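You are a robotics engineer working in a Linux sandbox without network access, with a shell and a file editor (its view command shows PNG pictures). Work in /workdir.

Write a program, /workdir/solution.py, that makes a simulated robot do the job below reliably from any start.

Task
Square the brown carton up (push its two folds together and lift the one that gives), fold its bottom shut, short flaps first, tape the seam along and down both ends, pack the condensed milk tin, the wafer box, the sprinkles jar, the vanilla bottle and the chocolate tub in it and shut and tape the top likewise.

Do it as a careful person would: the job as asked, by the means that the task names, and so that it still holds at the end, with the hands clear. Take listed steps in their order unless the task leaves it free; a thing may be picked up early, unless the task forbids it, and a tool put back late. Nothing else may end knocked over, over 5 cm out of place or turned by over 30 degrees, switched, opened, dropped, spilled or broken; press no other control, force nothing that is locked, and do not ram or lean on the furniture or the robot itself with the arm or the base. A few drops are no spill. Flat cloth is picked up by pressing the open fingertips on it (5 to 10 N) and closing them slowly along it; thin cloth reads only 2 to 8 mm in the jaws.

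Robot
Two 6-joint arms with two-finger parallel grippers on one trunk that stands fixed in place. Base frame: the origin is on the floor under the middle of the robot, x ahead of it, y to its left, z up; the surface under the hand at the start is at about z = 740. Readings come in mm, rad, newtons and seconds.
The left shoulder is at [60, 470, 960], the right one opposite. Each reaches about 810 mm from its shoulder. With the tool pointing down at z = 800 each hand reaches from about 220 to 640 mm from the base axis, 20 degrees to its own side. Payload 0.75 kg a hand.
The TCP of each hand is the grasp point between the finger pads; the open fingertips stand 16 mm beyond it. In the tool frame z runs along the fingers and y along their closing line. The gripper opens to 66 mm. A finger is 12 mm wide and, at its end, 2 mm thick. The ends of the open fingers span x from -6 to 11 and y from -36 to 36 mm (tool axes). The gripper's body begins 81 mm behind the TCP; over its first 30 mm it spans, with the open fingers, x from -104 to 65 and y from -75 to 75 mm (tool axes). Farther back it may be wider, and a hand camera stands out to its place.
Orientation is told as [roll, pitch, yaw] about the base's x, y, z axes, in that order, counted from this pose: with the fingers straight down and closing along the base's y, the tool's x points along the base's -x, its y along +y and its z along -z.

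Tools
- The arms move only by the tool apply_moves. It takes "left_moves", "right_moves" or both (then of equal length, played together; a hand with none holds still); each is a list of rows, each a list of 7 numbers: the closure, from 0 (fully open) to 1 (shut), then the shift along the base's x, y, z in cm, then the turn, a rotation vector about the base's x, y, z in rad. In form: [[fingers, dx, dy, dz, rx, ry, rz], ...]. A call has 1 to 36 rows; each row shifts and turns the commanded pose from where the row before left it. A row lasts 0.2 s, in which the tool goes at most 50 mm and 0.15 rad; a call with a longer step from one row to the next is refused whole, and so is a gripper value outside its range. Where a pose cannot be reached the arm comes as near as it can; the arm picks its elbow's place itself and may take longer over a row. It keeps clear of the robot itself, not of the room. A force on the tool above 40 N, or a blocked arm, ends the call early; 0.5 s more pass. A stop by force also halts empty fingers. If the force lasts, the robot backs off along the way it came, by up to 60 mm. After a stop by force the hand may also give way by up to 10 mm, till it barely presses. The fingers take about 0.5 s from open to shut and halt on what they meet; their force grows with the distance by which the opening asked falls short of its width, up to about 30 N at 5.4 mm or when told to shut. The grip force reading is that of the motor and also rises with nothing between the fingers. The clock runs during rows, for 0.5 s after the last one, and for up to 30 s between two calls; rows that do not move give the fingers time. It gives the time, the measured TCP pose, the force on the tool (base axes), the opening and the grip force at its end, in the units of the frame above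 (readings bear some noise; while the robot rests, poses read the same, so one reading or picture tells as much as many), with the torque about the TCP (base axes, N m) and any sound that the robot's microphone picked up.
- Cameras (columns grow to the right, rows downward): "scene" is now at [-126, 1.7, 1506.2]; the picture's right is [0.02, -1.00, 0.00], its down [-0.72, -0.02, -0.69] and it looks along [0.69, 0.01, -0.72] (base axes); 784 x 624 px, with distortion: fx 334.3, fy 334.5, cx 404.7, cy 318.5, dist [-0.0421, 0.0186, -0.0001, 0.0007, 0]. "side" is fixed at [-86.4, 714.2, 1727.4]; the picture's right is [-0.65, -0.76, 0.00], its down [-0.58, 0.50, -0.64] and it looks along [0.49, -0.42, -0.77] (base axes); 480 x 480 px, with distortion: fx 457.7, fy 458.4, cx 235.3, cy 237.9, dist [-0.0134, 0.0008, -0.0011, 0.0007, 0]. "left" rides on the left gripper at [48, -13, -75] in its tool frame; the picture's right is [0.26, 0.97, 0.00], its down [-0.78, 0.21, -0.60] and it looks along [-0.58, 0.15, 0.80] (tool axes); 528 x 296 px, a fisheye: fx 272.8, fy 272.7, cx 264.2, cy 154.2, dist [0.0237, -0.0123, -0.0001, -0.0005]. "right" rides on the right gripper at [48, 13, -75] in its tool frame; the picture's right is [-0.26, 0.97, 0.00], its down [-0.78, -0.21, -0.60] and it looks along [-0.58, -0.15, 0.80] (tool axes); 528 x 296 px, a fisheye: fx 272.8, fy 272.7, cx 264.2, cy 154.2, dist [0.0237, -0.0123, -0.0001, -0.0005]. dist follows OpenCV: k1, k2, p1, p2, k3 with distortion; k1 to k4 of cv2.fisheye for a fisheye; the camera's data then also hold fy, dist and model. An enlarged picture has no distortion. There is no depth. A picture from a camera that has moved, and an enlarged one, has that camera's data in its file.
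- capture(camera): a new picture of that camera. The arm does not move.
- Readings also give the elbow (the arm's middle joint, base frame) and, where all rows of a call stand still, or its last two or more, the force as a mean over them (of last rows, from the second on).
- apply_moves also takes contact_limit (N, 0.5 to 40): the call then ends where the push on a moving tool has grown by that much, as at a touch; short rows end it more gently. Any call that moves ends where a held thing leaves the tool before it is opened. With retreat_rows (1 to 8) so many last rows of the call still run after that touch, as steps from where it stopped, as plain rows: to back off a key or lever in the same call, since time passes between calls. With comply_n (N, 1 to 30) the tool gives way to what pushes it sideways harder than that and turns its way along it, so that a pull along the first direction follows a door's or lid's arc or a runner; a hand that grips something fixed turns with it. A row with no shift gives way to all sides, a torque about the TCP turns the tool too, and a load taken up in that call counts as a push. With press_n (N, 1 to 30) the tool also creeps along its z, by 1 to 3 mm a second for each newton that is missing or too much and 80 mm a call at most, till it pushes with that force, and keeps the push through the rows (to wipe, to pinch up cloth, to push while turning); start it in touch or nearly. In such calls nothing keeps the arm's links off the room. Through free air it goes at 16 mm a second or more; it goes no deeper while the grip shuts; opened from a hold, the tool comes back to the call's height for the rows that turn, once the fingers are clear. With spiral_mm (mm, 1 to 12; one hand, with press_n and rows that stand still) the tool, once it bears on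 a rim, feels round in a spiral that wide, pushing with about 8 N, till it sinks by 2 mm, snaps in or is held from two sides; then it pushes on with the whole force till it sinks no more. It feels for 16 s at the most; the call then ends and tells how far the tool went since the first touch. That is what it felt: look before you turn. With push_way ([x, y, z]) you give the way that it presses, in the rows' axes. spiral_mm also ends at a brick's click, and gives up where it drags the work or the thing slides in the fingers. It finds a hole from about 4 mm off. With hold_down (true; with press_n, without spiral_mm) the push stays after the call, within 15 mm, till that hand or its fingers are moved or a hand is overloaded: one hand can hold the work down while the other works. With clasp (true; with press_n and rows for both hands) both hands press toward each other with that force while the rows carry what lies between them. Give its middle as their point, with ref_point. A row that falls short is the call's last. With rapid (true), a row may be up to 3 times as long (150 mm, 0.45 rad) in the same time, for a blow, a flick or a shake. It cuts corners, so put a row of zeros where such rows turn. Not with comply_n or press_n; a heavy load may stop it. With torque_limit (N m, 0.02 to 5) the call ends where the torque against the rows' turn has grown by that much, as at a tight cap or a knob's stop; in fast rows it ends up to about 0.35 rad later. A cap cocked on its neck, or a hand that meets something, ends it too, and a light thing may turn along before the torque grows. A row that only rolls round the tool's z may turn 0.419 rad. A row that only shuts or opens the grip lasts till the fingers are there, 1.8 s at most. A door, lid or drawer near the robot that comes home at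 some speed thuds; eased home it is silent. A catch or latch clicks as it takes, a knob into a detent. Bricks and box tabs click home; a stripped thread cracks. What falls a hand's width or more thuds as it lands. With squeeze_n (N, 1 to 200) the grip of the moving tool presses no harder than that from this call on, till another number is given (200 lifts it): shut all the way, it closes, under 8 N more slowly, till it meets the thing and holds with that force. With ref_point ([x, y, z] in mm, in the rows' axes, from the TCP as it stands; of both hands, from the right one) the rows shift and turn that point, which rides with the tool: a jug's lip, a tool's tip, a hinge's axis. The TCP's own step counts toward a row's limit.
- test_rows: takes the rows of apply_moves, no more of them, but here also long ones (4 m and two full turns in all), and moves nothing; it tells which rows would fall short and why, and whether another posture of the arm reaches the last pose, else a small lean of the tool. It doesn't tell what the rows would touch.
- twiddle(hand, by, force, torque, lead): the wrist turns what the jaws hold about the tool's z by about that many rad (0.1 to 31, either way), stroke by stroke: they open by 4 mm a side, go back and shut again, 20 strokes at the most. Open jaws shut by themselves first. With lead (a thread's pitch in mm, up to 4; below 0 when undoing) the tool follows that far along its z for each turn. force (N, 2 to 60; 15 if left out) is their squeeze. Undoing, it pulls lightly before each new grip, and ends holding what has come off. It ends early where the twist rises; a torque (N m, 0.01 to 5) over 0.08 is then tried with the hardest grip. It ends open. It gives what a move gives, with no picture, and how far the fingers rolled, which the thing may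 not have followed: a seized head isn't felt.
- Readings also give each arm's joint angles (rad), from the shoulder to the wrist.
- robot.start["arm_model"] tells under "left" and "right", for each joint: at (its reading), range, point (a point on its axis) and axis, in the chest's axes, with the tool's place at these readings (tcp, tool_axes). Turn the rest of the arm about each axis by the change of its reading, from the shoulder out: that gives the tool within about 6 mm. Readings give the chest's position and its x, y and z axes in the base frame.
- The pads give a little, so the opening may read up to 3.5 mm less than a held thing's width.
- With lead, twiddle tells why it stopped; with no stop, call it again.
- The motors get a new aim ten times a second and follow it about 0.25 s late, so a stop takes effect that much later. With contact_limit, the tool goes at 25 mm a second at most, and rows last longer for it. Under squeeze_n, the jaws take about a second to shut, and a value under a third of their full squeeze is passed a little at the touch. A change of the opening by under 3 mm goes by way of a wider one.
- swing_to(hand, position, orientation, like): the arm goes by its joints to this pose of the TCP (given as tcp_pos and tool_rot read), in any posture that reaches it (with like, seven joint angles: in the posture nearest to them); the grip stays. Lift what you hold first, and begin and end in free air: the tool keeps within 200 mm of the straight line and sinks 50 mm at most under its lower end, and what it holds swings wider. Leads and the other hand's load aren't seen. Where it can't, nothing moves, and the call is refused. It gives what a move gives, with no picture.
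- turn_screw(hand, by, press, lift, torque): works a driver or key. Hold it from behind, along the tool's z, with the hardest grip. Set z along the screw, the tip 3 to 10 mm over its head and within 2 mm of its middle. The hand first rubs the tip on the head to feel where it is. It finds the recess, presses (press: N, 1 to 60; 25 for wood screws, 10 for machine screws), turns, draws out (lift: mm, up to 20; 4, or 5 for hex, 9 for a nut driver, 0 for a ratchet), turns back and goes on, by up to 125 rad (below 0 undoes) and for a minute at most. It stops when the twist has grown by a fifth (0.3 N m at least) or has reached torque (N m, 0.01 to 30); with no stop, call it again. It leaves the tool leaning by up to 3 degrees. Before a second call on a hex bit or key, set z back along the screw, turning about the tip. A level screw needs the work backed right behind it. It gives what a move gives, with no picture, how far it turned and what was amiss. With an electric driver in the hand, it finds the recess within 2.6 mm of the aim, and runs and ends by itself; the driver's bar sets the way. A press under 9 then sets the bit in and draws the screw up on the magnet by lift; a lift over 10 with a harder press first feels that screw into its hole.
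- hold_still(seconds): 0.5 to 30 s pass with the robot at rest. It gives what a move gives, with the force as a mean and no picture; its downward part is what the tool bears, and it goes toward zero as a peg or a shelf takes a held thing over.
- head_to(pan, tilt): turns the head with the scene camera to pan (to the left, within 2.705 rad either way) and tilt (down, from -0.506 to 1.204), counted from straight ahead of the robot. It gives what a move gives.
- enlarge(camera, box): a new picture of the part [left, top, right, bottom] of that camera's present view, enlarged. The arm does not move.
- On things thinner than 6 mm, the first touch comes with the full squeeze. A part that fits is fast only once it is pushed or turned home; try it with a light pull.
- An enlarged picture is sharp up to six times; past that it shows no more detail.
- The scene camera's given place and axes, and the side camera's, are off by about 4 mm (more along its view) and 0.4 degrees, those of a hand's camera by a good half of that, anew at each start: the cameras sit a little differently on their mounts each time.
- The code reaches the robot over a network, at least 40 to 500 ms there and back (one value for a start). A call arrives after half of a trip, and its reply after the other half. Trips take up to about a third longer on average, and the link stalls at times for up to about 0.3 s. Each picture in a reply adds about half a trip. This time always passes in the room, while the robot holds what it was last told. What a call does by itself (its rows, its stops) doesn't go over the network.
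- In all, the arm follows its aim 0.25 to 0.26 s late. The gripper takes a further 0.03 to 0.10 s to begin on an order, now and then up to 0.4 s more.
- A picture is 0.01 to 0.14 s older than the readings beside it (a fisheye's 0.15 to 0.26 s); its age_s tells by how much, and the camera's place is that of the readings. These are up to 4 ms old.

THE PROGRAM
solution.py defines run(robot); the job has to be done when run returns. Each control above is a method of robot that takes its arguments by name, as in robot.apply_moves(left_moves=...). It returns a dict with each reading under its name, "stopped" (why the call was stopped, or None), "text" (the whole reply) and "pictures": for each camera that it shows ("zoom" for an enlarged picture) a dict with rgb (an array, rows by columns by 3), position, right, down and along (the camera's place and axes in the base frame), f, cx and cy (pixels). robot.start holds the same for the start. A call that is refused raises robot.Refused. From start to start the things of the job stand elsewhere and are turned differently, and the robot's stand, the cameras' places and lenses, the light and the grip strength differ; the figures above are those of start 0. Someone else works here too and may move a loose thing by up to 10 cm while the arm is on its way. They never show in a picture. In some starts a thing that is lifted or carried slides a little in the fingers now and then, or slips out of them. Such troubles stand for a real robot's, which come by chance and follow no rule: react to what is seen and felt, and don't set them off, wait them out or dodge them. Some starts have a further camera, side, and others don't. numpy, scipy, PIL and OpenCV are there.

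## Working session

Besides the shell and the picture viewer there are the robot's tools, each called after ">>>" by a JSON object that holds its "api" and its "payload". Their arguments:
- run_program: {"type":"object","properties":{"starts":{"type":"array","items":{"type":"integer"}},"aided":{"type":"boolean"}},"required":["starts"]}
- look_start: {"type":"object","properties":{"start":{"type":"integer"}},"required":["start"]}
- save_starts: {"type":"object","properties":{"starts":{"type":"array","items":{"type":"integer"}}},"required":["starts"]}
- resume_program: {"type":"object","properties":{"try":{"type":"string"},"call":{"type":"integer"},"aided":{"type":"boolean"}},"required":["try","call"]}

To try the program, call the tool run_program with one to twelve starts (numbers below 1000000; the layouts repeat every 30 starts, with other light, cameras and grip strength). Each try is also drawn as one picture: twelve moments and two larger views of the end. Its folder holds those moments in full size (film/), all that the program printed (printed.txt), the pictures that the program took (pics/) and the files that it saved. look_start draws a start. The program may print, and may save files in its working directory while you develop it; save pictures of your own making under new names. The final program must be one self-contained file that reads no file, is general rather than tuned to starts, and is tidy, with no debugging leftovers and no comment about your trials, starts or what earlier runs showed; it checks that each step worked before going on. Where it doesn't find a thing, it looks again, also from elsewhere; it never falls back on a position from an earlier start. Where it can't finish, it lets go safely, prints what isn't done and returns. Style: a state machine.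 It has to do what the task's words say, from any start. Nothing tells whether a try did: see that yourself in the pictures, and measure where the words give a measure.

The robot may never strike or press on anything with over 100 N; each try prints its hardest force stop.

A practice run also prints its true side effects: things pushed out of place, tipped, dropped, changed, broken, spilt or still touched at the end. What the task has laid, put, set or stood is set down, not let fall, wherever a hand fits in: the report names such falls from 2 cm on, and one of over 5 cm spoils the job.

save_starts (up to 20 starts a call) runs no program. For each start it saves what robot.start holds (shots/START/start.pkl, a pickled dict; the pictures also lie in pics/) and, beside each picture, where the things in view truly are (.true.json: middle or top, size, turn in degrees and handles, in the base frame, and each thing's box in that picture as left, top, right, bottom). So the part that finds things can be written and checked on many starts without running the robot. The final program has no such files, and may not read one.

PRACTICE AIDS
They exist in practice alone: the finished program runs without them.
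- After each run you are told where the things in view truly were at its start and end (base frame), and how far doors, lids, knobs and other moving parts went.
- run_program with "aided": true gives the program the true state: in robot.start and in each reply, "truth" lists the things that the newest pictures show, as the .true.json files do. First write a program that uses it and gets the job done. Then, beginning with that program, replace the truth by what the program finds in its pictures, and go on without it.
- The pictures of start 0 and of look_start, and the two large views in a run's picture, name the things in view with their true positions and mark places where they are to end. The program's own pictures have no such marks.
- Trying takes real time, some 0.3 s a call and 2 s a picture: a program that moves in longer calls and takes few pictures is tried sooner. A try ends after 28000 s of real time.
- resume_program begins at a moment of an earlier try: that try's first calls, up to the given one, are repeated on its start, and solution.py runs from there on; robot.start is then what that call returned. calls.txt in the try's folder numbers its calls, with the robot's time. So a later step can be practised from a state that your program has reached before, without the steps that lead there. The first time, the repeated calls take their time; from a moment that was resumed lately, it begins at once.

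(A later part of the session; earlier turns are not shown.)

```bash
cd /workdir && ls dev && cat dev/e17.py && cat dev/dbg.py && cat dev/mk dev/last
```

```text
arm.py
c1.pkl
c1.py
c2.pkl
c2.py
dbg.py
e1.py
e10.py
e11.py
e12.py
e13.py
e14.py
e15.py
e16.py
e17.py
e2.py
e3.py
e4.py
e5.py
e6.py
e7.py
e8.py
e9.py
f1.py
f2.py
f3.py
f4.py
f5.py
kin.py
last
lib.py
m.py
mk
mont.py
mot.py
plot.py
rect.py
reg.py
t1.py
t2.py
top.py
def exp(A):
    A.move(right=(None,None));B=tbox(A,927);a,b=B.a,B.b
    RL=tool_axes(lean(a,55),-a);Lp=lambda al,off=0,r=50:tip(B.flap(-a,al,r,off),RL,0)
    A.move(left=Lp(108,3,45),speed=40)
    A.move(right=(None,None,.5),rest=2);A.move(right=(A.goal('right')[0]+70*Z+25*a-10*b,tool_axes(lean(-a,10),a)));st(A,'off',[])
    B=tbox(A,927);a,b=B.a,B.b
    RR=tool_axes(lean(b,8),-b);Rp=lambda al,off=0,r=60:finger(B.flap(a,al,r,off)-b*20,RR,a)
    A.move(right=[Rp(0,25,110),Rp(0,15)])
    A.move(right=[Rp(al) for al in(0,15,30,45)],speed=50);st(A,'45',[])
    A.move(right=[Rp(60),Rp(75,0,63),Rp(90,0,66)],speed=50);st(A,'90',[])
    B=tbox(A,927);a,b=B.a,B.b
    A.move(right=tip(B.P(0,-20,-14),RR),speed=30);st(A,'span')
    RL2=tool_axes(lean(a,45),-a);Lb=lambda al,off=0,r=60:finger(B.flap(b,al,r,off)-65*a,RL2,b)
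    A.move(left=[Lp(90,20),Lp(0,30,100)]);st(A,'L off',[]);mark(A,'span')
    A.move(left=[Lb(0,20,100),Lb(0,15)]);print(gap(A.joints('left'),A.joints('right')))
    for al in(15,30,50,70,90):
        A.move(left=[Lb(al-10,0,60-al/7),Lb(al,0,60-al/6)],speed=40);st(A,f'b{al}',[])
    st(A,'');snap(A,'back',B.C,180)
    A.move(right=(A.goal('right')[0]+110*Z,None),left=Lb(90,0,45));A.move(left=[Lb(90,50,45),tip(B.P(-120,40,90),RL2)]);st(A,'rest',[])
    B=tbox(A,927);a,b=B.a,B.b
    A.move(left=[tip(B.P(-50,35,60),RL2,1),tip(B.P(-50,35,0),RL2)],speed=60);st(A,'hold',['left'])
    RF=tool_axes(lean(b,40),-b);Rf=lambda al,off=0,r=60:tip(B.flap(-b,al,r,off)+30*a,RF,0)
    go(A,'right',[Rf(0,30,110),Rf(0,20),Rf(90)])
    A.move(right=[Rf(0,20)]+[Rf(al,3) for al in(0,15,30,45)],speed=50);st(A,'f45',[])
    A.move(right=[Rf(al,3,55) for al in(60,75,90,97)],speed=50);st(A,'f90')
    A.move(right=[Rf(90,80)],left=tip(B.P(-50,35,70),RL2));st(A,'rest',[])
    A.move(right=([380,-400,1050],TOOL_DOWN),left=tip(B.P(-200,100,90),RL2,0))
    snap(A,'rest',B.C,180,('scene','side'));mark(A,'folded')


import json,pickle,time
from PIL import Image
np.set_printoptions(precision=1,suppress=True,linewidth=200)
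OFF0={'left':np.radians([1.05,-0.1,0.09,-2.21,-2.22,-0.23]),'right':np.radians([0.72,0.24,-0.35,-2.54,-1.2,0.09])}
rad=np.radians
TR={};SHOW=[1]
def truth(A):
    T={t['name'].replace('brown carton ',''):t for t in A.last.get('truth',[])}
    TR.update(T)
    return T
def st(A,tag='',sides=SIDES):
    T=truth(A)
    s=' '.join(''.join(w[0] for w in n.split()).replace('bb','Bb').replace('bt','Bt')+'=%.1f'%t['now'] for n,t in sorted(T.items()) if 'now' in t and ('flap' in n and abs(t['now'])>1 or n=='back wall'))
    c=T.get('brown carton');g=T.get('green tape gun')
    if c and SHOW[0]: s+=f" C{[int(v) for v in c['centre']]} y{c['yaw']:.0f} t{c['tilt']}"
    if g and g['centre'][2]>770: s+=f" G{[int(v) for v in g['centre']]} y{g['yaw']:.0f} t{g['tilt']}"
    snd=[l for l in A.last['text'].split('\n') if 'sound' in l or 'heard' in l]
    print(tag,'t%.0f'%A.last['clock'],*[f"{x[0]}:e{A.pose(x)[0]-A.goal(x)[0]} F{A.force(x)} o{A.opening(x):.0f}" for x in sides],s,*snd)
NS=[0]
def snap(A,tag,at=(440,-90,830),size=280,cams=('scene',)):
    for cam in cams:
        if cam in SIDES:
            r=A.robot.enlarge(camera=cam,box=[124,0,404,250])
        else:
            c=CAM0.get(cam) or CAM0.setdefault(cam,Cam(A.robot.capture(camera=cam)['pictures'][cam]))
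            u=c.project(np.array(at,float));h=size*c.f[0]/np.linalg.norm(c.pos-at);H,W=c.rgb.shape[:2]
            r=A.robot.enlarge(camera=cam,box=[int(max(0,u[0]-h)),int(max(0,u[1]-h*.8)),int(min(W,u[0]+h)),int(min(H,u[1]+h*.8))])
        Image.fromarray(r['pictures']['zoom']['rgb']).save(f'a{NS[0]:02d}_{tag}.jpg',quality=92);NS[0]+=1
CAM0={};RESUME=None
def mark(A,name,**extra):
    d={s:[a.q,a.way,a.trim,*a.command,a.grip,a.loads] for s,a in A.arm.items()};d['clock']=A.last['clock'];d['name']=name;d.update(extra)
    json.dump(d,open(f'mark_{name}.json','w'),default=lambda a:a.tolist())
def begin(robot):
    A=Arms(robot)
    for s in SIDES:
        A.arm[s].offset=OFF0[s];A.adopt(s)
        A.arm[s].grip=1.0 if robot.start[s+'_grasp_force']>5 else 1-A.opening(s)/66
    if RESUME: 
        for s in SIDES:
            a=A.arm[s];d=RESUME[s];a.q,a.way,a.trim=map(np.array,d[:3]);a.command=np.array(d[3]),np.array(d[4]);a.grip=d[5];a.loads=[(np.array(u),np.array(v)) for u,v in d[6]]
    else:
        for s in SIDES: A.swing(s,A.joints(s))
    for c in('scene','side'):
        if c in robot.start.get('pictures',{}): CAM0[c]=Cam(robot.start['pictures'][c])
    return A
def tip(p,R,*g): return (np.array(p,float)-R@[4,0,16],R,*g)
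def frame(A):
    truth(A);c=TR['brown carton'];a=rad(c['yaw']);U=np.array([np.cos(a),np.sin(a),0])
    return np.array([*c['centre'][:2],740.]),U,np.cross(Z,U)
def lean(d,t): return unit(d)*np.sin(rad(t))-Z*np.cos(rad(t))
LOG=[]
_play=Arms.play
def _lp(A,*a,**k):
    r=_play(A,*a,**k)
    if r: LOG.extend((s,A.arm[s].command,np.delete(A.last[s+'_joint angles'],2),A.force(s),A.last[s+'_moment'],A.arm[s].way.copy(),A.arm[s].q-A.arm[s].offset) for s in a[0][0])
    return r
Arms.play=_lp
def run(robot):
    try: exp(begin(robot))
    except Exception:
        import traceback;print(traceback.format_exc()[-300:])
    pickle.dump(LOG,open('log.pkl','wb'));print(' '*2500)
def at(p,R,off,*g): return (np.array(p,float)-R@np.array(off,float),R,*g)
def low(p,R,g=0):
    s=-np.sign(R[2,1]);return at(p,R,[4,s*(33*(1-g)+.7),16],g)
GRIP=np.array([-195.5,39.5,0]);HOLD=turn(Y,rad(-37))@TOOL_DOWN
def gun_frame(A):
    truth(A);g=TR['green tape gun'];R=turn(Z,rad(g['yaw']))
    return np.array(g['centre'])-R@[-141.5,50.5,0],R
def gunpose(roller,Rg,*g):
    return (np.array(roller,float)+Rg@GRIP,Rg@HOLD,*g)
def use(T,psi):
    x=-Z*np.cos(rad(psi))-T*np.sin(rad(psi));z=np.cross(Z,T)
    return np.column_stack([x,np.cross(z,x),z])
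def gst(A,tag,sides=('right',)):
    g=truth(A).get('green tape gun');p,R=A.pose('right')
    if g:
        Rg=R@HOLD.T
        tag+=f" c{Rg.T@(g['centre']-p)+GRIP-[-141.5,50.5,0]} h{Rg.T@(g['handles'][0]-p)+GRIP-[-235,34,0]} foot{g['foot_top_z'][0]:.0f} M{A.last['right_moment']}"
    st(A,tag,sides)
def go(A,side,poses,**k):
    r,q=ease(side,poses,**k);print('go',side,round(r),None if q is None else np.degrees(q).round())
    A.travel(**{side:q})
def gap(ql,qr,ol=66,orr=66):
    a,ra=balls('left',ql,ol);b,rb=balls('right',qr,orr)
    return (np.linalg.norm(a[:,None]-b,axis=-1)-ra[:,None]-rb).min()
def backframe(A):
    truth(A);b=TR['back wall'];V=-unit(b['axis']);d=np.array(b['pivot'])-b['centre'];U=turn(V,rad(-1))@unit(d-V*(d@V))
    return np.array(b['pivot'])-55.5*V,np.column_stack([U,V,np.cross(U,V)])
def lgrip(F,W,th,r,sg,*g,s=85,b=22,t=20):
    U,V,N=W.T;th,b,t=rad([th,b,t]);w=-U*np.cos(th)-N*np.sin(th);o=-N*np.cos(th)+U*np.sin(th);e=-V*np.cos(b)+o*np.sin(b)
    return tip(F+s*w+1.75*o-r*V,tool_axes(-e*np.cos(t)+w*np.sin(t),sg*w),*g)
class Box:
    def __init__(s,x,y,yaw,H):
        s.C=np.array([x,y,H],float);s.a=turn(Z,rad(yaw))@X;s.b=np.cross(Z,s.a)
    def P(s,a,b,z): return s.C+a*s.a+b*s.b+z*Z
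    def flap(s,n,al,r,off=0):
        short=abs(n@s.a)>.5;al=rad(al)
        return s.C+n*(101.75 if short else 76.75)-3.5*short*Z+r*(np.cos(al)*Z-np.sin(al)*n)+(1.75+off)*(np.cos(al)*n+np.sin(al)*Z)
def finger(p,R,n,g=0):
    return at(p,R,[5,np.sign(R[:,1]@n)*33*(1-g),16],g)
def tbox(A,H=926):
    truth(A);c=TR['brown carton'];a=turn(Z,rad(c['yaw']))@X
    o=[np.array(TR[k]['centre']) for k in('back wall',) if k in TR][0]
    m=(o+c['centre'])/2;y=(c['yaw']+90)%180-90
    return Box(m[0],m[1],y,H)
#!/usr/bin/env python3
# mk exp.py [run mark]: build solution.py; with a mark, embed the arm state and tell the resume call
import sys,glob,json
d='/workdir/dev/';s=''.join(open(d+f).read() for f in['kin.py','arm.py','mot.py','dbg.py',sys.argv[1]])
if len(sys.argv)>2:
    r=glob.glob(f'/workdir/runs/{int(sys.argv[2]):03d}_*')[0];m=json.load(open(f'{r}/mark_{sys.argv[3]}.json'))
    s+=f'\nRESUME={m!r}\n'
    L=[l.split() for l in open(r+'/calls.txt')]
    print(r,min(L,key=lambda l:abs(float(l[1])-m['clock'])),m['clock'])
open('/workdir/solution.py','w').write(s)
#!/bin/bash
# print + montage of last run
python3 -c "from PIL import Image;Image.new(\"RGB\",(8,8)).save(\"/workdir/v/a.jpg\")"; d=$(ls -d /workdir/runs/* | tail -1); echo $d; grep -v '^ *$' $d/printed.txt | cut -c1-260 | sed 's/\[ */[/g; s/  */ /g'
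ls $d/a*.jpg >/dev/null 2>&1 && /workdir/dev/m.py ${1:-4} ${2:-390} $d/a*.jpg; date
```

```bash
cd /workdir && cat dev/kin.py dev/arm.py dev/mot.py
```

```text
import numpy as np
import cv2
from scipy.spatial.transform import Rotation as Rot

TOOL_DOWN = np.diag([-1.0, 1.0, -1.0])


def unit(v):
    v = np.asarray(v, float)
    return v / np.linalg.norm(v)


def turn(axis, angle):
    return cv2.Rodrigues(unit(axis) * angle)[0]


def rpy_to_axes(rpy):
    return Rot.from_euler('xyz', rpy).as_matrix() @ TOOL_DOWN


def axes_to_rpy(R):
    return Rot.from_matrix(R @ TOOL_DOWN).as_euler('xyz')


def tool_axes(z, x):
    z = unit(z)
    x = unit(np.asarray(x, float) - z * np.dot(x, z))
    return np.column_stack([x, np.cross(z, x), z])


class Cam:
    def __init__(self, pic):
        self.rgb = pic.get('rgb')
        self.pos = np.array(pic['position'], float)
        u, _, vt = np.linalg.svd(np.column_stack([pic['right'], pic['down'], pic['along']]))
        self.R = u @ vt
        self.f = np.array([pic['f'], pic.get('fy', pic['f'])], float)
        self.c = np.array([pic['cx'], pic['cy']], float)
        self.dist = np.array(pic['dist'], float) if pic.get('dist') is not None else None
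        self.fisheye = pic.get('model') == 'fisheye'

    def project(self, P):
        q = (np.asarray(P, float) - self.pos) @ self.R
        if self.fisheye:
            r = np.hypot(q[..., 0], q[..., 1]) + 1e-9
            t = np.arctan2(r, q[..., 2])
            k = self.dist
            td = t * (1 + k[0] * t**2 + k[1] * t**4 + k[2] * t**6 + k[3] * t**8)
            return q[..., :2] * (td / r)[..., None] * self.f + self.c
        x, y = q[..., 0] / q[..., 2], q[..., 1] / q[..., 2]
        if self.dist is not None:
            k1, k2, p1, p2, k3 = self.dist
            r2 = x * x + y * y
            s = 1 + k1 * r2 + k2 * r2**2 + k3 * r2**3
            x, y = x * s + 2 * p1 * x * y + p2 * (r2 + 2 * x * x), y * s + p1 * (r2 + 2 * y * y) + 2 * p2 * x * y
        return np.stack([x, y], -1) * self.f + self.c

    def rays(self, uv):
        uv = np.asarray(uv, float)
        n = ((uv - self.c) / self.f).reshape(-1, 1, 2)
        if self.fisheye:
            n = cv2.fisheye.undistortPoints(n, np.eye(3), self.dist)
        elif self.dist is not None:
            n = cv2.undistortPoints(n, np.eye(3), self.dist)
        n = n.reshape(uv.shape)
        d = np.concatenate([n, np.ones(uv.shape[:-1] + (1,))], -1) @ self.R.T
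        return d / np.linalg.norm(d, axis=-1, keepdims=True)

    def on_level(self, uv, z):
        d = self.rays(uv)
        return self.pos + d * ((z - self.pos[2]) / d[..., 2])[..., None]


SHOULDER = {'left': np.array([60.0, 470.0, 960.0]), 'right': np.array([60.0, -470.0, 960.0])}
UPPER, FORE, HAND, CRANK = np.hypot(300, 60), 300.0, 200.0, np.arctan2(60, 300)
LOW = np.array([-3.054, -1.815, 0.035, -3.054, -1.832, -3.054])
HIGH = np.array([3.054, 1.221, 3.106, 3.054, 2.199, 3.054])
MIRROR = {'left': np.array([-1, 1, 1, -1, 1, -1.0]), 'right': np.ones(6)}
X, Y, Z = np.eye(3)


def forward(side, q):
    q = np.asarray(q) * MIRROR[side]
    R = turn(Z, q[0]) @ turn(Y, q[1])
    elbow = SHOULDER[side] + R @ [60, 0, 300]
    R = R @ turn(Y, q[2])
    wrist = elbow + R @ [0, 0, FORE]
    R = R @ turn(Z, q[3]) @ turn(Y, q[4]) @ turn(Z, q[5])
    return wrist + R @ [0, 0, HAND], R, wrist, elbow


def postures(side, p, R):
    """Both elbow-up joint solutions of a tool pose; none where the wrist is out of reach."""
    w = p - HAND * R[:, 2] - SHOULDER[side]
    d = np.linalg.norm(w)
    if d > UPPER + FORE - 1:
        return []
    bend = np.arccos((d * d - UPPER**2 - FORE**2) / (2 * UPPER * FORE))
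    lean = np.arctan2(np.hypot(w[0], w[1]), w[2]) - np.arctan2(FORE * np.sin(bend), UPPER + FORE * np.cos(bend))
    q0, q1, q2 = np.arctan2(w[1], w[0]), lean - CRANK, bend + CRANK
    M = (turn(Z, q0) @ turn(Y, q1 + q2)).T @ R
    out = []
    for s in (1, -1):
        q4 = s * np.arccos(np.clip(M[2, 2], -1, 1))
        q3, q5 = np.arctan2(s * M[1, 2], s * M[0, 2]), np.arctan2(s * M[2, 1], -s * M[2, 0])
        out.append(np.array([q0, q1, q2, q3, q4, q5]) * MIRROR[side])
    return out


SIDES = ('left', 'right')
GIVE = np.array([0.0, 3.0, 1.7, 10.0, 6.0, 14.0]) * 1e-3
DRAG = np.array([3.0, 7.5, 7.0, 4.0, 5.0, 4.5]) * 1e-3
DRAG_BY_LOAD = np.array([0.0, 1.75, 0.7, 0.0, 0.0, 0.0]) * 1e-3


class Trouble(Exception):
    """A step cannot be done as planned."""


def rotvec(R):
    return Rot.from_matrix(R).as_rotvec()


def blend(a, b, t):
    return a[0] + (b[0] - a[0]) * t, Rot.from_rotvec(rotvec(b[1] @ a[1].T) * t).as_matrix() @ a[1]


def count(a, b, shift, angle):
    """Into how many steps the way from pose a to pose b must be cut."""
    return int(max(np.linalg.norm(b[0] - a[0]) / shift, np.linalg.norm(rotvec(b[1] @ a[1].T)) / angle)) + 1


def margin(q):
    return min((q - LOW).min(), (HIGH - q).min(), q[2] - CRANK - 0.1)


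def posture(side, p, R, near=None):
    fits = [q for q in postures(side, np.asarray(p, float), R) if margin(q) > 0]
    if not fits:
        return None
    return fits[0] if near is None else min(fits, key=lambda q: np.abs(q - near).sum())


def joint_lines(side, q):
    m = MIRROR[side]
    p, R, wrist, elbow = forward(side, q)
    pitch = turn(Z, q[0] * m[0]) @ Y
    fore = unit(wrist - elbow)
    axes = np.array([Z, pitch, pitch, fore, turn(fore, q[3] * m[3]) @ pitch, R[:, 2]]) * m[:, None]
    return axes, np.array([SHOULDER[side], SHOULDER[side], elbow, wrist, wrist, wrist]), p, R


def torques(side, q, loads=()):
    """Joint torques (N m) from the arm's weight and from loads (tool point, force)."""
    axes, points, p, R = joint_lines(side, q)
    shoulder, elbow, wrist = points[1:4]
    weights = [(wrist + R @ [-10, 0, 90], -8.8 * Z), ((wrist + elbow) / 2, -8.8 * Z), (0.3 * shoulder + 0.7 * elbow, -7.8 * Z)]
    tau = np.zeros(6)
    for (at, f), n in zip(weights + [(p + R @ a, f) for a, f in loads], [6, 3, 2] + [6] * len(loads)):
        tau[:n] += (np.cross(at - points[:n], f) * axes[:n]).sum(1) / 1000
    return tau


class Solid:
    """A box, rounded about its third axis by a radius."""

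    def __init__(self, centre, half, axes=None, radius=0.0):
        self.centre, self.half = np.array(centre, float), np.array(half, float)
        self.axes, self.radius = np.eye(3) if axes is None else axes, radius

    def distance(self, P):
        d = np.abs((P - self.centre) @ self.axes) - self.half
        flat = np.linalg.norm(np.maximum(d[..., :2], 0), axis=-1) + np.minimum(d[..., :2].max(-1), 0) - self.radius
        return np.hypot(np.maximum(flat, 0), np.maximum(d[..., 2], 0)) + np.minimum(np.maximum(flat, d[..., 2]), 0)


ROBOT = [Solid([-115, 0, 640], [300, 700, 200])] + [Solid(SHOULDER[s] - 40 * Z, [0, 0, 90], radius=85) for s in SIDES]
BODY = np.array([[x, y, -88, 21] for x in (-16, 15) for y in (-58, -20, 20, 58)]
                + [[-90, 0, -116, 30], [-52, 0, -112, 20], [0, 0, -135, 38], [0, 0, -190, 35]], float)


def balls(side, q, opening=66.0, fingers=True):
    """Centres and radii of balls that cover the hand and the forearm."""
    p, R, wrist, elbow = forward(side, q)
    local = [BODY, [[55, 14 if side == 'right' else -14, -84, 14]]]
    if fingers:
        local += [[[x, s * (opening / 2 + y), z, r] for s in (-1, 1)
                   for x, y, z, r in ((-11, 15, -48, 14), (16, 15, -48, 14), (-4, 10, -22, 10), (11, 10, -22, 10), (4, 4, -2, 8))]]
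    local = np.vstack(local)
    fore = wrist + np.linspace(0.15, 1, 7)[:, None] * (elbow - wrist)
    return np.vstack([p + local[:, :3] @ R.T, fore]), np.r_[local[:, 3], [35] * 7]


def clearance(side, q, solids, **hand):
    P, r = balls(side, q, **hand)
    return min((s.distance(P) - r).min() for s in solids)


def trace(side, poses, q):
    """The joint angles along a stroke that begins in posture q; None if the arm cannot follow it."""
    out = [q]
    for a, b in zip(poses, poses[1:]):
        n = count(a, b, 40, 0.25)
        for k in range(1, n + 1):
            q = posture(side, *blend(a, b, k / n), out[-1])
            if q is None or np.abs(q - out[-1]).max() > 1.0:
                return None
            out.append(q)
    return out


def ease(side, poses, solids=(), start=None, **hand):
    """The room in mm (a radian of joint travel counts as 100) that the best posture leaves along a stroke, and that posture."""
    best = -np.inf, None
    for q in postures(side, *poses[0][:2]) if start is None else [start]:
        path = trace(side, poses, q) if margin(q) > 0 else None
        if path:
            room = min(min(100 * margin(k), 100 * (abs(k[4]) - 0.12), clearance(side, k, ROBOT + list(solids), **hand)) for k in path)
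            room = min(room, 40) + 0.01 * room - 10 * (q[4] < 0)
            if room > best[0]:
                best = room, q
    return best


class Arm:
    """What is known of one arm: its calibration, its goal and the command that leads there."""

    def __init__(self, side):
        self.side = side
        self.offset = np.zeros(6)
        self.trim = np.zeros(6)
        self.way = np.zeros(6)
        self.loads = []
        self.grip = 0.0
        self.q = self.command = None

    def steer(self, q):
        """The pose to command so that the soft joints come to stand at the true angles q."""
        self.way = np.clip(self.way + (q - self.q) / 0.004, -1, 1)
        tau = torques(self.side, q, self.loads)
        lag = GIVE * tau - self.way * (DRAG + DRAG_BY_LOAD * np.abs(tau))
        self.q = q
        return forward(self.side, q - self.offset - lag + self.trim)[:2]

    def row(self, p, R, grip):
        """The row that takes the command to this pose."""
        shift, spin = np.round((p - self.command[0]) / 10, 2), np.round(rotvec(R @ self.command[1].T), 3)
        self.command, self.grip = (self.command[0] + 10 * shift, Rot.from_rotvec(spin).as_matrix() @ self.command[1]), grip
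        return [float(grip), *shift.tolist(), *spin.tolist()]


class Arms:
    """Both arms, moved through true tool poses."""

    def __init__(self, robot):
        self.robot = robot
        self.last = robot.start
        self.arm = {s: Arm(s) for s in SIDES}

    def reading(self, side):
        return np.array(self.last[side + '_tcp_pos'], float), rpy_to_axes(self.last[side + '_tool_rot'])

    def joints(self, side):
        return np.delete(self.last[side + '_joint angles'], 2) + self.arm[side].offset

    def pose(self, side):
        return forward(side, self.joints(side))[:2]

    def goal(self, side):
        return forward(side, self.arm[side].q)[:2]

    def force(self, side):
        return np.array(self.last[side + '_contact_force'], float)

    def opening(self, side):
        return self.last[side + '_opening']

    def adopt(self, side):
        arm = self.arm[side]
        arm.command, arm.q, arm.trim = self.reading(side), self.joints(side), np.zeros(6)

    def swing(self, side, q):
        """Go to the joint angles q by an absolute command, which the relative rows then count from."""
        arm = self.arm[side]
        arm.trim = np.zeros(6)
        command = arm.steer(q)
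        self.last = self.robot.swing_to(hand=side, position=command[0].tolist(), orientation=axes_to_rpy(command[1]).tolist(),
                                        like=np.insert(q - arm.offset, 2, 0).tolist())
        arm.command = command

    def play(self, frames, rest=0, **options):
        """Run through frames, each a dict of (joint angles, closure) by side. False if stopped early."""
        sides = list(frames[0])
        steps = [{s: (*self.arm[s].command, self.arm[s].grip) for s in sides}]
        for frame in frames:
            old, new = steps[-1], {s: (*self.arm[s].steer(q), grip) for s, (q, grip) in frame.items()}
            n = max(count(old[s], new[s], 49, 0.147) for s in sides)
            steps += [{s: (*blend(old[s], new[s], (k + 1) / n), new[s][2]) for s in sides} for k in range(n)]
        steps += [steps[-1]] * rest
        for first in range(0, len(steps) - 1, 36):
            part = steps[first + 1:first + 37]
            rows = {s + '_moves': [self.arm[s].row(*step[s]) for step in part] for s in sides}
            self.last = self.robot.apply_moves(**rows, **options)
            for s in sides:
                if np.abs(self.joints(s) - self.arm[s].q)[3:].sum() > 5 and first + 37 >= len(steps):
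                    print('FLIP', s)
                    self.arm[s].q = posture(s, *self.goal(s), self.joints(s))
            why = self.last['stopped'] or next((l for l in self.last['text'].split('\n') if 'out of reach' in l), None)
            if why:
                print('STOP', why[:200])
                for s in SIDES if 'the measured one' in why else sides:
                    self.adopt(s)
                return False
        return True

    def travel(self, left=None, right=None, speed=240.0, grips=None):
        """Go through lists of joint angles, straight in joint space."""
        paths = {s: w if isinstance(w, list) else [w] for s, w in zip(SIDES, (left, right)) if w is not None}
        tracks = {}
        for s, path in paths.items():
            self.arm[s].trim = np.zeros(6)
            tracks[s] = []
            for a, b in zip([self.arm[s].q] + path, path):
                n = max(count(forward(s, a), forward(s, b), 0.18 * speed, 0.13), int(np.abs(b - a).max() / 0.2) + 1)
                tracks[s] += list(np.linspace(a, b, n + 1)[1:])
        frames = [{s: (t[min(k, len(t) - 1)], (grips or {}).get(s, self.arm[s].grip)) for s, t in tracks.items()}
                  for k in range(max(map(len, tracks.values())))]
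        if not self.play(frames):
            raise Trouble('an arm was stopped on its way')
        for s in paths:
            if np.abs(self.joints(s) - self.arm[s].q).max() > 0.5:
                print('POSTURE', s, np.degrees(self.joints(s)))
                self.swing(s, self.arm[s].q)

    def move(self, left=None, right=None, speed=150.0, spin=0.6, rest=0, **options):
        """Go straight through way points (position, axes[, closure]) of one hand or, in step, of both."""
        paths = {s: w if isinstance(w, list) else [w] for s, w in zip(SIDES, (left, right)) if w is not None}
        frames = [{s: (self.arm[s].q, self.arm[s].grip) for s in paths}]
        for i in range(max(map(len, paths.values()))):
            legs = {}
            for s, path in paths.items():
                a, w = forward(s, frames[-1][s][0]), path[min(i, len(path) - 1)]
                b = a[0] if w[0] is None else np.asarray(w[0], float), a[1] if w[1] is None else w[1]
                legs[s] = a, b, w[2] if len(w) > 2 else frames[-1][s][1]
            n = max(count(a, b, 0.2 * speed, 0.2 * spin) for a, b, _ in legs.values())
            for k in range(1, n + 1):
                frames.append({s: (posture(s, *blend(a, b, k / n), frames[-1][s][0]), grip) for s, (a, b, grip) in legs.items()})
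                for s in paths:
                    if frames[-1][s][0] is None:
                        raise Trouble(f'the {s} hand cannot reach {np.round(legs[s][1][0])}')
        return self.play(frames[1:], rest, **options)

    def settle(self, *sides, within=1.5, tries=3):
        """Trim the commands until free hands stand at their goals."""
        for _ in range(tries):
            off = [s for s in sides if np.linalg.norm(self.pose(s)[0] - self.goal(s)[0]) > within]
            if not off:
                return
            for s in off:
                self.arm[s].trim += np.clip(0.85 * (self.arm[s].q - self.joints(s)), -0.03, 0.03)
            self.move(**{s: (None, None) for s in off}, rest=1)
```

>>> {"api": "resume_program", "payload": {"try": "032_start0", "call": 36, "aided": true}}

```text
start 0: the program ran to its end; ended at 108 s after 21 calls; force stops 1, the hardest at 40 N; side effects: none; picture: runs/033_start0/film.png
truly, at the start (base frame, mm): brown carton middle [493.0, -44.0, 742.0], turned -94.0 degrees; condensed milk tin middle [359.0, 205.0, 773.0], turned -3.0 degrees; brown carton inside top [444.0, -40.0, 818.0], turned -94.0 degrees; wafer box middle [442.0, 154.0, 780.0], turned 74.0 degrees; sprinkles jar middle [618.0, 144.0, 777.0], turned -4.0 degrees; vanilla bottle middle [548.0, 143.0, 781.0], turned 172.0 degrees; chocolate tub middle [643.0, 233.0, 767.0], turned 63.0 degrees; brown carton left bottom flap middle [405.0, -12.0, 748.0], turned to 0.0 degrees (shut 90.0, open 0.0); brown carton front bottom flap middle [399.0, -37.0, 742.0], turned to 0.0 degrees (shut 90.0, open 0.0); brown carton back bottom flap middle [388.0, -186.0, 751.0], turned to 0.0 degrees (shut 90.0, open 0.0); brown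 carton left wall middle [495.0, -19.0, 748.0], turned to 2.0 degrees (shut 90.0, open 0.0); brown carton back wall middle [481.0, -193.0, 751.0], turned to 178.0 degrees (shut 90.0, open 0.0); brown carton left top flap middle [585.0, -26.0, 748.0], turned to 0.0 degrees (shut 90.0, open 0.0); brown carton front top flap middle [587.0, -51.0, 742.0], turned to 0.0 degrees (shut 90.0, open 0.0); brown carton back top flap middle [575.0, -201.0, 751.0], turned to 0.0 degrees (shut 90.0, open 0.0); yellow pudding basin middle [465.0, 510.0, 776.0], turned -90.0 degrees
truly, at the end (base frame, mm): brown carton middle [334.0, -296.0, 871.0], turned -36.0 degrees; condensed milk tin middle [359.0, 205.0, 773.0], turned -3.0 degrees; brown carton inside top [380.0, -234.0, 921.0], turned -36.0 degrees; wafer box middle [442.0, 154.0, 780.0], turned 74.0 degrees; sprinkles jar middle [618.0, 144.0, 777.0], turned -4.0 degrees; vanilla bottle middle [548.0, 143.0, 781.0], turned 172.0 degrees; chocolate tub middle [643.0, 233.0, 767.0], turned 63.0 degrees; brown carton left bottom flap middle [330.0, -199.0, 927.0], turned to 85.0 degrees (shut 90.0, open 0.0); brown carton back bottom flap middle [431.0, -176.0, 965.0], turned to -0.5 degrees (shut 90.0, open 0.0); brown carton left wall middle [301.0, -175.0, 871.0], turned to 87.4 degrees (shut 90.0, open 0.0); brown carton front bottom flap middle [334.0, -296.0, 965.0], turned to -0.3 degrees (shut 90.0, open 0.0); brown carton right bottom flap middle [439.0, -275.0, 942.0], turned to 60.2 degrees (shut 90.0, open 0.0); brown carton back wall middle [431.0, -176.0, 871.0], turned to 92.6 degrees (shut 90.0, open 0.0); brown carton right wall middle [465.0, -296.0, 871.0], turned to 87.4 degrees (shut 90.0, open 0.0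); brown carton left top flap middle [300.0, -175.0, 782.0], turned to -1.3 degrees (shut 90.0, open 0.0); brown carton back top flap middle [432.0, -175.0, 778.0], turned to -1.5 degrees (shut 90.0, open 0.0)
truly, parts that move: brown carton left bottom flap turns from 90 (shut) to 0 (open) degrees: 0 at the start, 0 to 103.2 on the way, 85 at the end; brown carton front bottom flap turns from 90 (shut) to 0 (open) degrees: 0 at the start, -0.3 to 7 on the way, -0.3 at the end; brown carton back bottom flap turns from 90 (shut) to 0 (open) degrees: 0 at the start, -10 to 13 on the way, -0.5 at the end; brown carton left wall turns from 90 (shut) to 0 (open) degrees: 2 at the start, 2 to 88.8 on the way, 87.4 at the end; brown carton back wall turns from 90 (shut) to 0 (open) degrees: 178 at the start, 91.2 to 178 on the way, 92.6 at the end; brown carton left top flap turns from 90 (shut) to 0 (open) degrees: 0 at the start, -1.4 to 0 on the way, -1.3 at the end; brown carton front top flap turns from 90 (shut) to 0 (open) degrees: 0 at the start, 0 to 4.4 on the way, 4.4 at the end; brown carton back top flap turns from 90 (shut) to 0 (open) degrees: 0 at the start, -1.5 to 0 on the way, -1.5 at the end
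```

```bash
cd /workdir && dev/last 3 450; cat dev/e13.py dev/e16.py
```

```text
/workdir/runs/033_start0
off t78 Bbf=1.4 bw=92.6 ftf=1.2 lbf=97.5 ltf=-1.4 C[348, -215, 871] y-44 t90
45 t85 Bbf=1.4 bw=92.6 ftf=1.1 lbf=97.7 ltf=-1.3 rbf=26.2 C[337, -202, 871] y-45 t90
90 t86 bw=92.6 ftf=1.4 lbf=97.8 ltf=-1.3 rbf=86.3 C[337, -203, 871] y-45 t90
span t88 l:e[1.3 -4.1 8.1] F[-1. 2.9 3.3] o66 r:e[4.8 -4.2 2.8] F[1.4 -3.1 8.2] o66 bw=92.6 ftf=1.1 lbf=98.0 ltf=-1.3 rbf=97.4 C[337, -202, 871] y-45 t90
L off t90 bw=92.6 lbf=98.0 rbf=97.8 C[337, -202, 871] y-45 t90
14.474874624519842
b15 t93 Bbf=8.4 bw=92.6 fbf=1.1 lbf=98.3 rbf=98.1 C[337, -202, 871] y-45 t90
b30 t95 Bbf=11.8 bw=92.6 fbf=1.4 ftf=1.3 lbf=98.7 rbf=98.4 C[337, -203, 871] y-45 t90
b50 t96 Bbf=12.0 bw=92.6 fbf=3.3 ftf=2.4 lbf=100.0 rbf=99.7 C[338, -208, 871] y-44 t90
b70 t98 Bbf=12.4 bw=92.6 fbf=5.7 ftf=3.4 lbf=102.1 rbf=102.0 C[338, -212, 871] y-43 t90
b90 t99 Bbf=13.0 bw=92.7 fbf=6.8 ftf=4.3 lbf=103.0 rbf=103.0 C[337, -214, 871] y-43 t90
 t99 l:e[29.6 13.4 42.1] F[4.9 19.1 23. ] o65 r:e[5.3 -13.8 -4.7] F[-6.6 -18.4 4.1] o66 Bbf=13.0 bw=92.7 fbf=6.8 ftf=4.3 lbf=103.0 rbf=103.0 C[337, -214, 871] y-43 t90
rest t103 Bbf=1.1 Btf=-1.4 bw=92.6 lbf=60.3 ltf=-1.3 rbf=85.7 C[318, -243, 871] y-37 t90
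hold t106 l:e[2.7 -10.2 60.9] F[4.8 -10.4 34.3] o0 Btf=-1.5 bw=92.6 lbf=60.2 ltf=-1.3 rbf=85.4 C[336, -294, 871] y-36 t90
go right 28 [22. -30. 129. 26. 49. -43.]
STOP stopped in row 4 (right hand): the force on the tool passed its limit at 40 N (the readings are from after the stop); the commanded pose is now the measured one
),Rf(0,20),Rf(90)])
 ~~^^^^^^^^^^^^^^^^^^^^^^^^^^^^^^^^^^^^^^^^^^
 File "solution.py", line 446, in go
 A.travel(**{side:q})
 ~~~~~~~~^^^^^^^^^^^^
 File "solution.py", line 329, in travel
 raise Trouble('an arm was stopped on its way')
<run_path>.Trouble: an arm was stopped on its way
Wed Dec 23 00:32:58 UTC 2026
TIP=np.array([4,0,16.])
def exp(A):
    O,U,V=frame(A)
    P=lambda u,v,z:O+u*U+v*V+z*Z
    d=unit((P(-50,0,0)-SHOULDER['left'])*[1,1,0]);RL=tool_axes(lean(d,28),-d)
    RR=tool_axes(lean(-U,20),-V)
    go(A,'right',[tip(P(95,0,z),RR) for z in(130,0)]);go(A,'left',[tip(P(-60,0,z),RL) for z in(130,0)])
    A.move(left=tip(P(-60,0,30),RL,1),right=tip(P(95,0,30),RR,1))
    A.move(left=tip(P(-60,0,10),RL),right=tip(P(95,0,13),RR),speed=40)
    for s in SIDES:A.arm[s].loads=[(TIP,10*Z)]
    s=np.array([-72,-35,0])
    A.move(left=tip(P(-60,0,10)+s,RL),right=tip(P(95,0,13)+s,RR),speed=50);st(A,'drag',[])
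    for k in SIDES:A.arm[k].loads=[]
    A.move(left=tip(P(-60,0,60)+s,RL),right=tip(P(95,0,60)+s,RR));O,U,V=frame(A)
    v=-40
    L=lambda u,z,t=21:at(P(u,v,z),tool_axes(lean(U,t)+.15*V,-U),[0,0,16]);R=lambda u,z:at(P(u,v,z),tool_axes(lean(-U,21)+.3*V,U),[0,0,16])
    A.move(left=[L(-108,60),L(-108,15)],right=[R(256,70),R(256,20)])
    A.move(left=L(-105,4.5),right=R(254,10),speed=30);st(A,'down');mark(A,'down')
    A.move(left=L(-100+14,4.5),right=R(250-14,10),speed=20,rest=1);st(A,'push')
    def arc(t):
        s=np.interp(t,[20,80],[0,60]);d=np.interp(t,[8,25,50],[14,4,1]);e=np.interp(t,[20,50],[0,1.5]);a=rad(t);k=np.interp(t,[40,90],[21,45])
        return L(-100+s+d-3.5*np.sin(a),1.5+10*np.sin(rad(k)),k),R(100+s+(150-e)*np.cos(a)-d,3.5+(150-e)*np.sin(a))
    def sweep(a,b,sp):
        w=[arc(t) for t in np.linspace(a,b,int(abs(b-a)/4)+2)[1:]]
        A.move(left=[k[0] for k in w],right=[k[1] for k in w],speed=sp);st(A,f'th{b}')
    sweep(3,12,20);sweep(12,40,60);sweep(40,70,80);sweep(70,85,80);sweep(85,45,80);sweep(45,102,80)
    snap(A,'open',P(80,0,80),250);sweep(102,40,80)
    A.move(left=[L(-60,60,35),L(-100,220,30)],right=[(A.goal('right')[0]+30*U+60*Z,None)]);st(A,'tube',[]);mark(A,'tube')
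    snap(A,'tube',P(80,0,80),250)
def exp(A):
    A.move(right=(None,None));F,W=backframe(A);U,V,N=W.T
    b=rad(30);e=V*np.cos(b)-Z*np.sin(b);R=tool_axes(e,U);edge=F-137*U-75*V+1.75*Z
    G=lambda d,*g:tip(edge+d*e,R,*g)
    go(A,'right',[tip(edge-30*e+60*Z,R),G(-30),G(45)])
    A.move(right=[G(-30,0),G(45,0)],speed=80);st(A,'in',['right']);p=A.goal('right')[0]
    A.move(right=[(p+45*t*Z,R,t) for t in np.linspace(.1,1,8)],rest=2);st(A,'pinch',['right'])
    B=Box(405,-160,-45,926);a,b=B.a,B.b
    R1=tool_axes(-Z,a);S=lambda z,al=0,*g:tip(B.flap(b,al,30,-1.75)-37*a+z*Z,turn(a,rad(al))@R1,*g)
    m=blend((p,R),S(40),.4)
    A.move(right=[(p+[20,0,140],R),(np.r_[m[0][:2],1010],m[1]),S(40)],rest=2);st(A,'hang',['right']);F,W=backframe(A);print(F-B.P(100,75,40),W.T@np.column_stack([a,-Z,b])*57)
    snap(A,'hang',B.C-50*Z,250)
    A.move(right=[S(15),S(0)],speed=40);st(A,'stand',['right']);mark(A,'stand')
    RL=tool_axes(lean(a,55),-a)
    Lp=lambda al,off=0,r=50:tip(B.flap(-a,al,r,off)+10*b,RL,0)
    go(A,'left',[Lp(0,120,90),Lp(0,30),Lp(45),Lp(90)])
    A.move(left=[Lp(0,110),Lp(0,3)],speed=60);st(A,'touch',[])
    for al in(15,30,45,60,75,90):
        A.move(left=Lp(al,3),speed=40);st(A,f'al{al}',[])
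    st(A,'');snap(A,'one',B.C,200);mark(A,'one')
    A.move(left=[Lp(105,3,45),Lp(115,3,45)],speed=40);st(A,'over',['left'])
    A.move(left=[Lp(90,3),Lp(45,20),Lp(0,40)],speed=60);st(A,'free',[])
```

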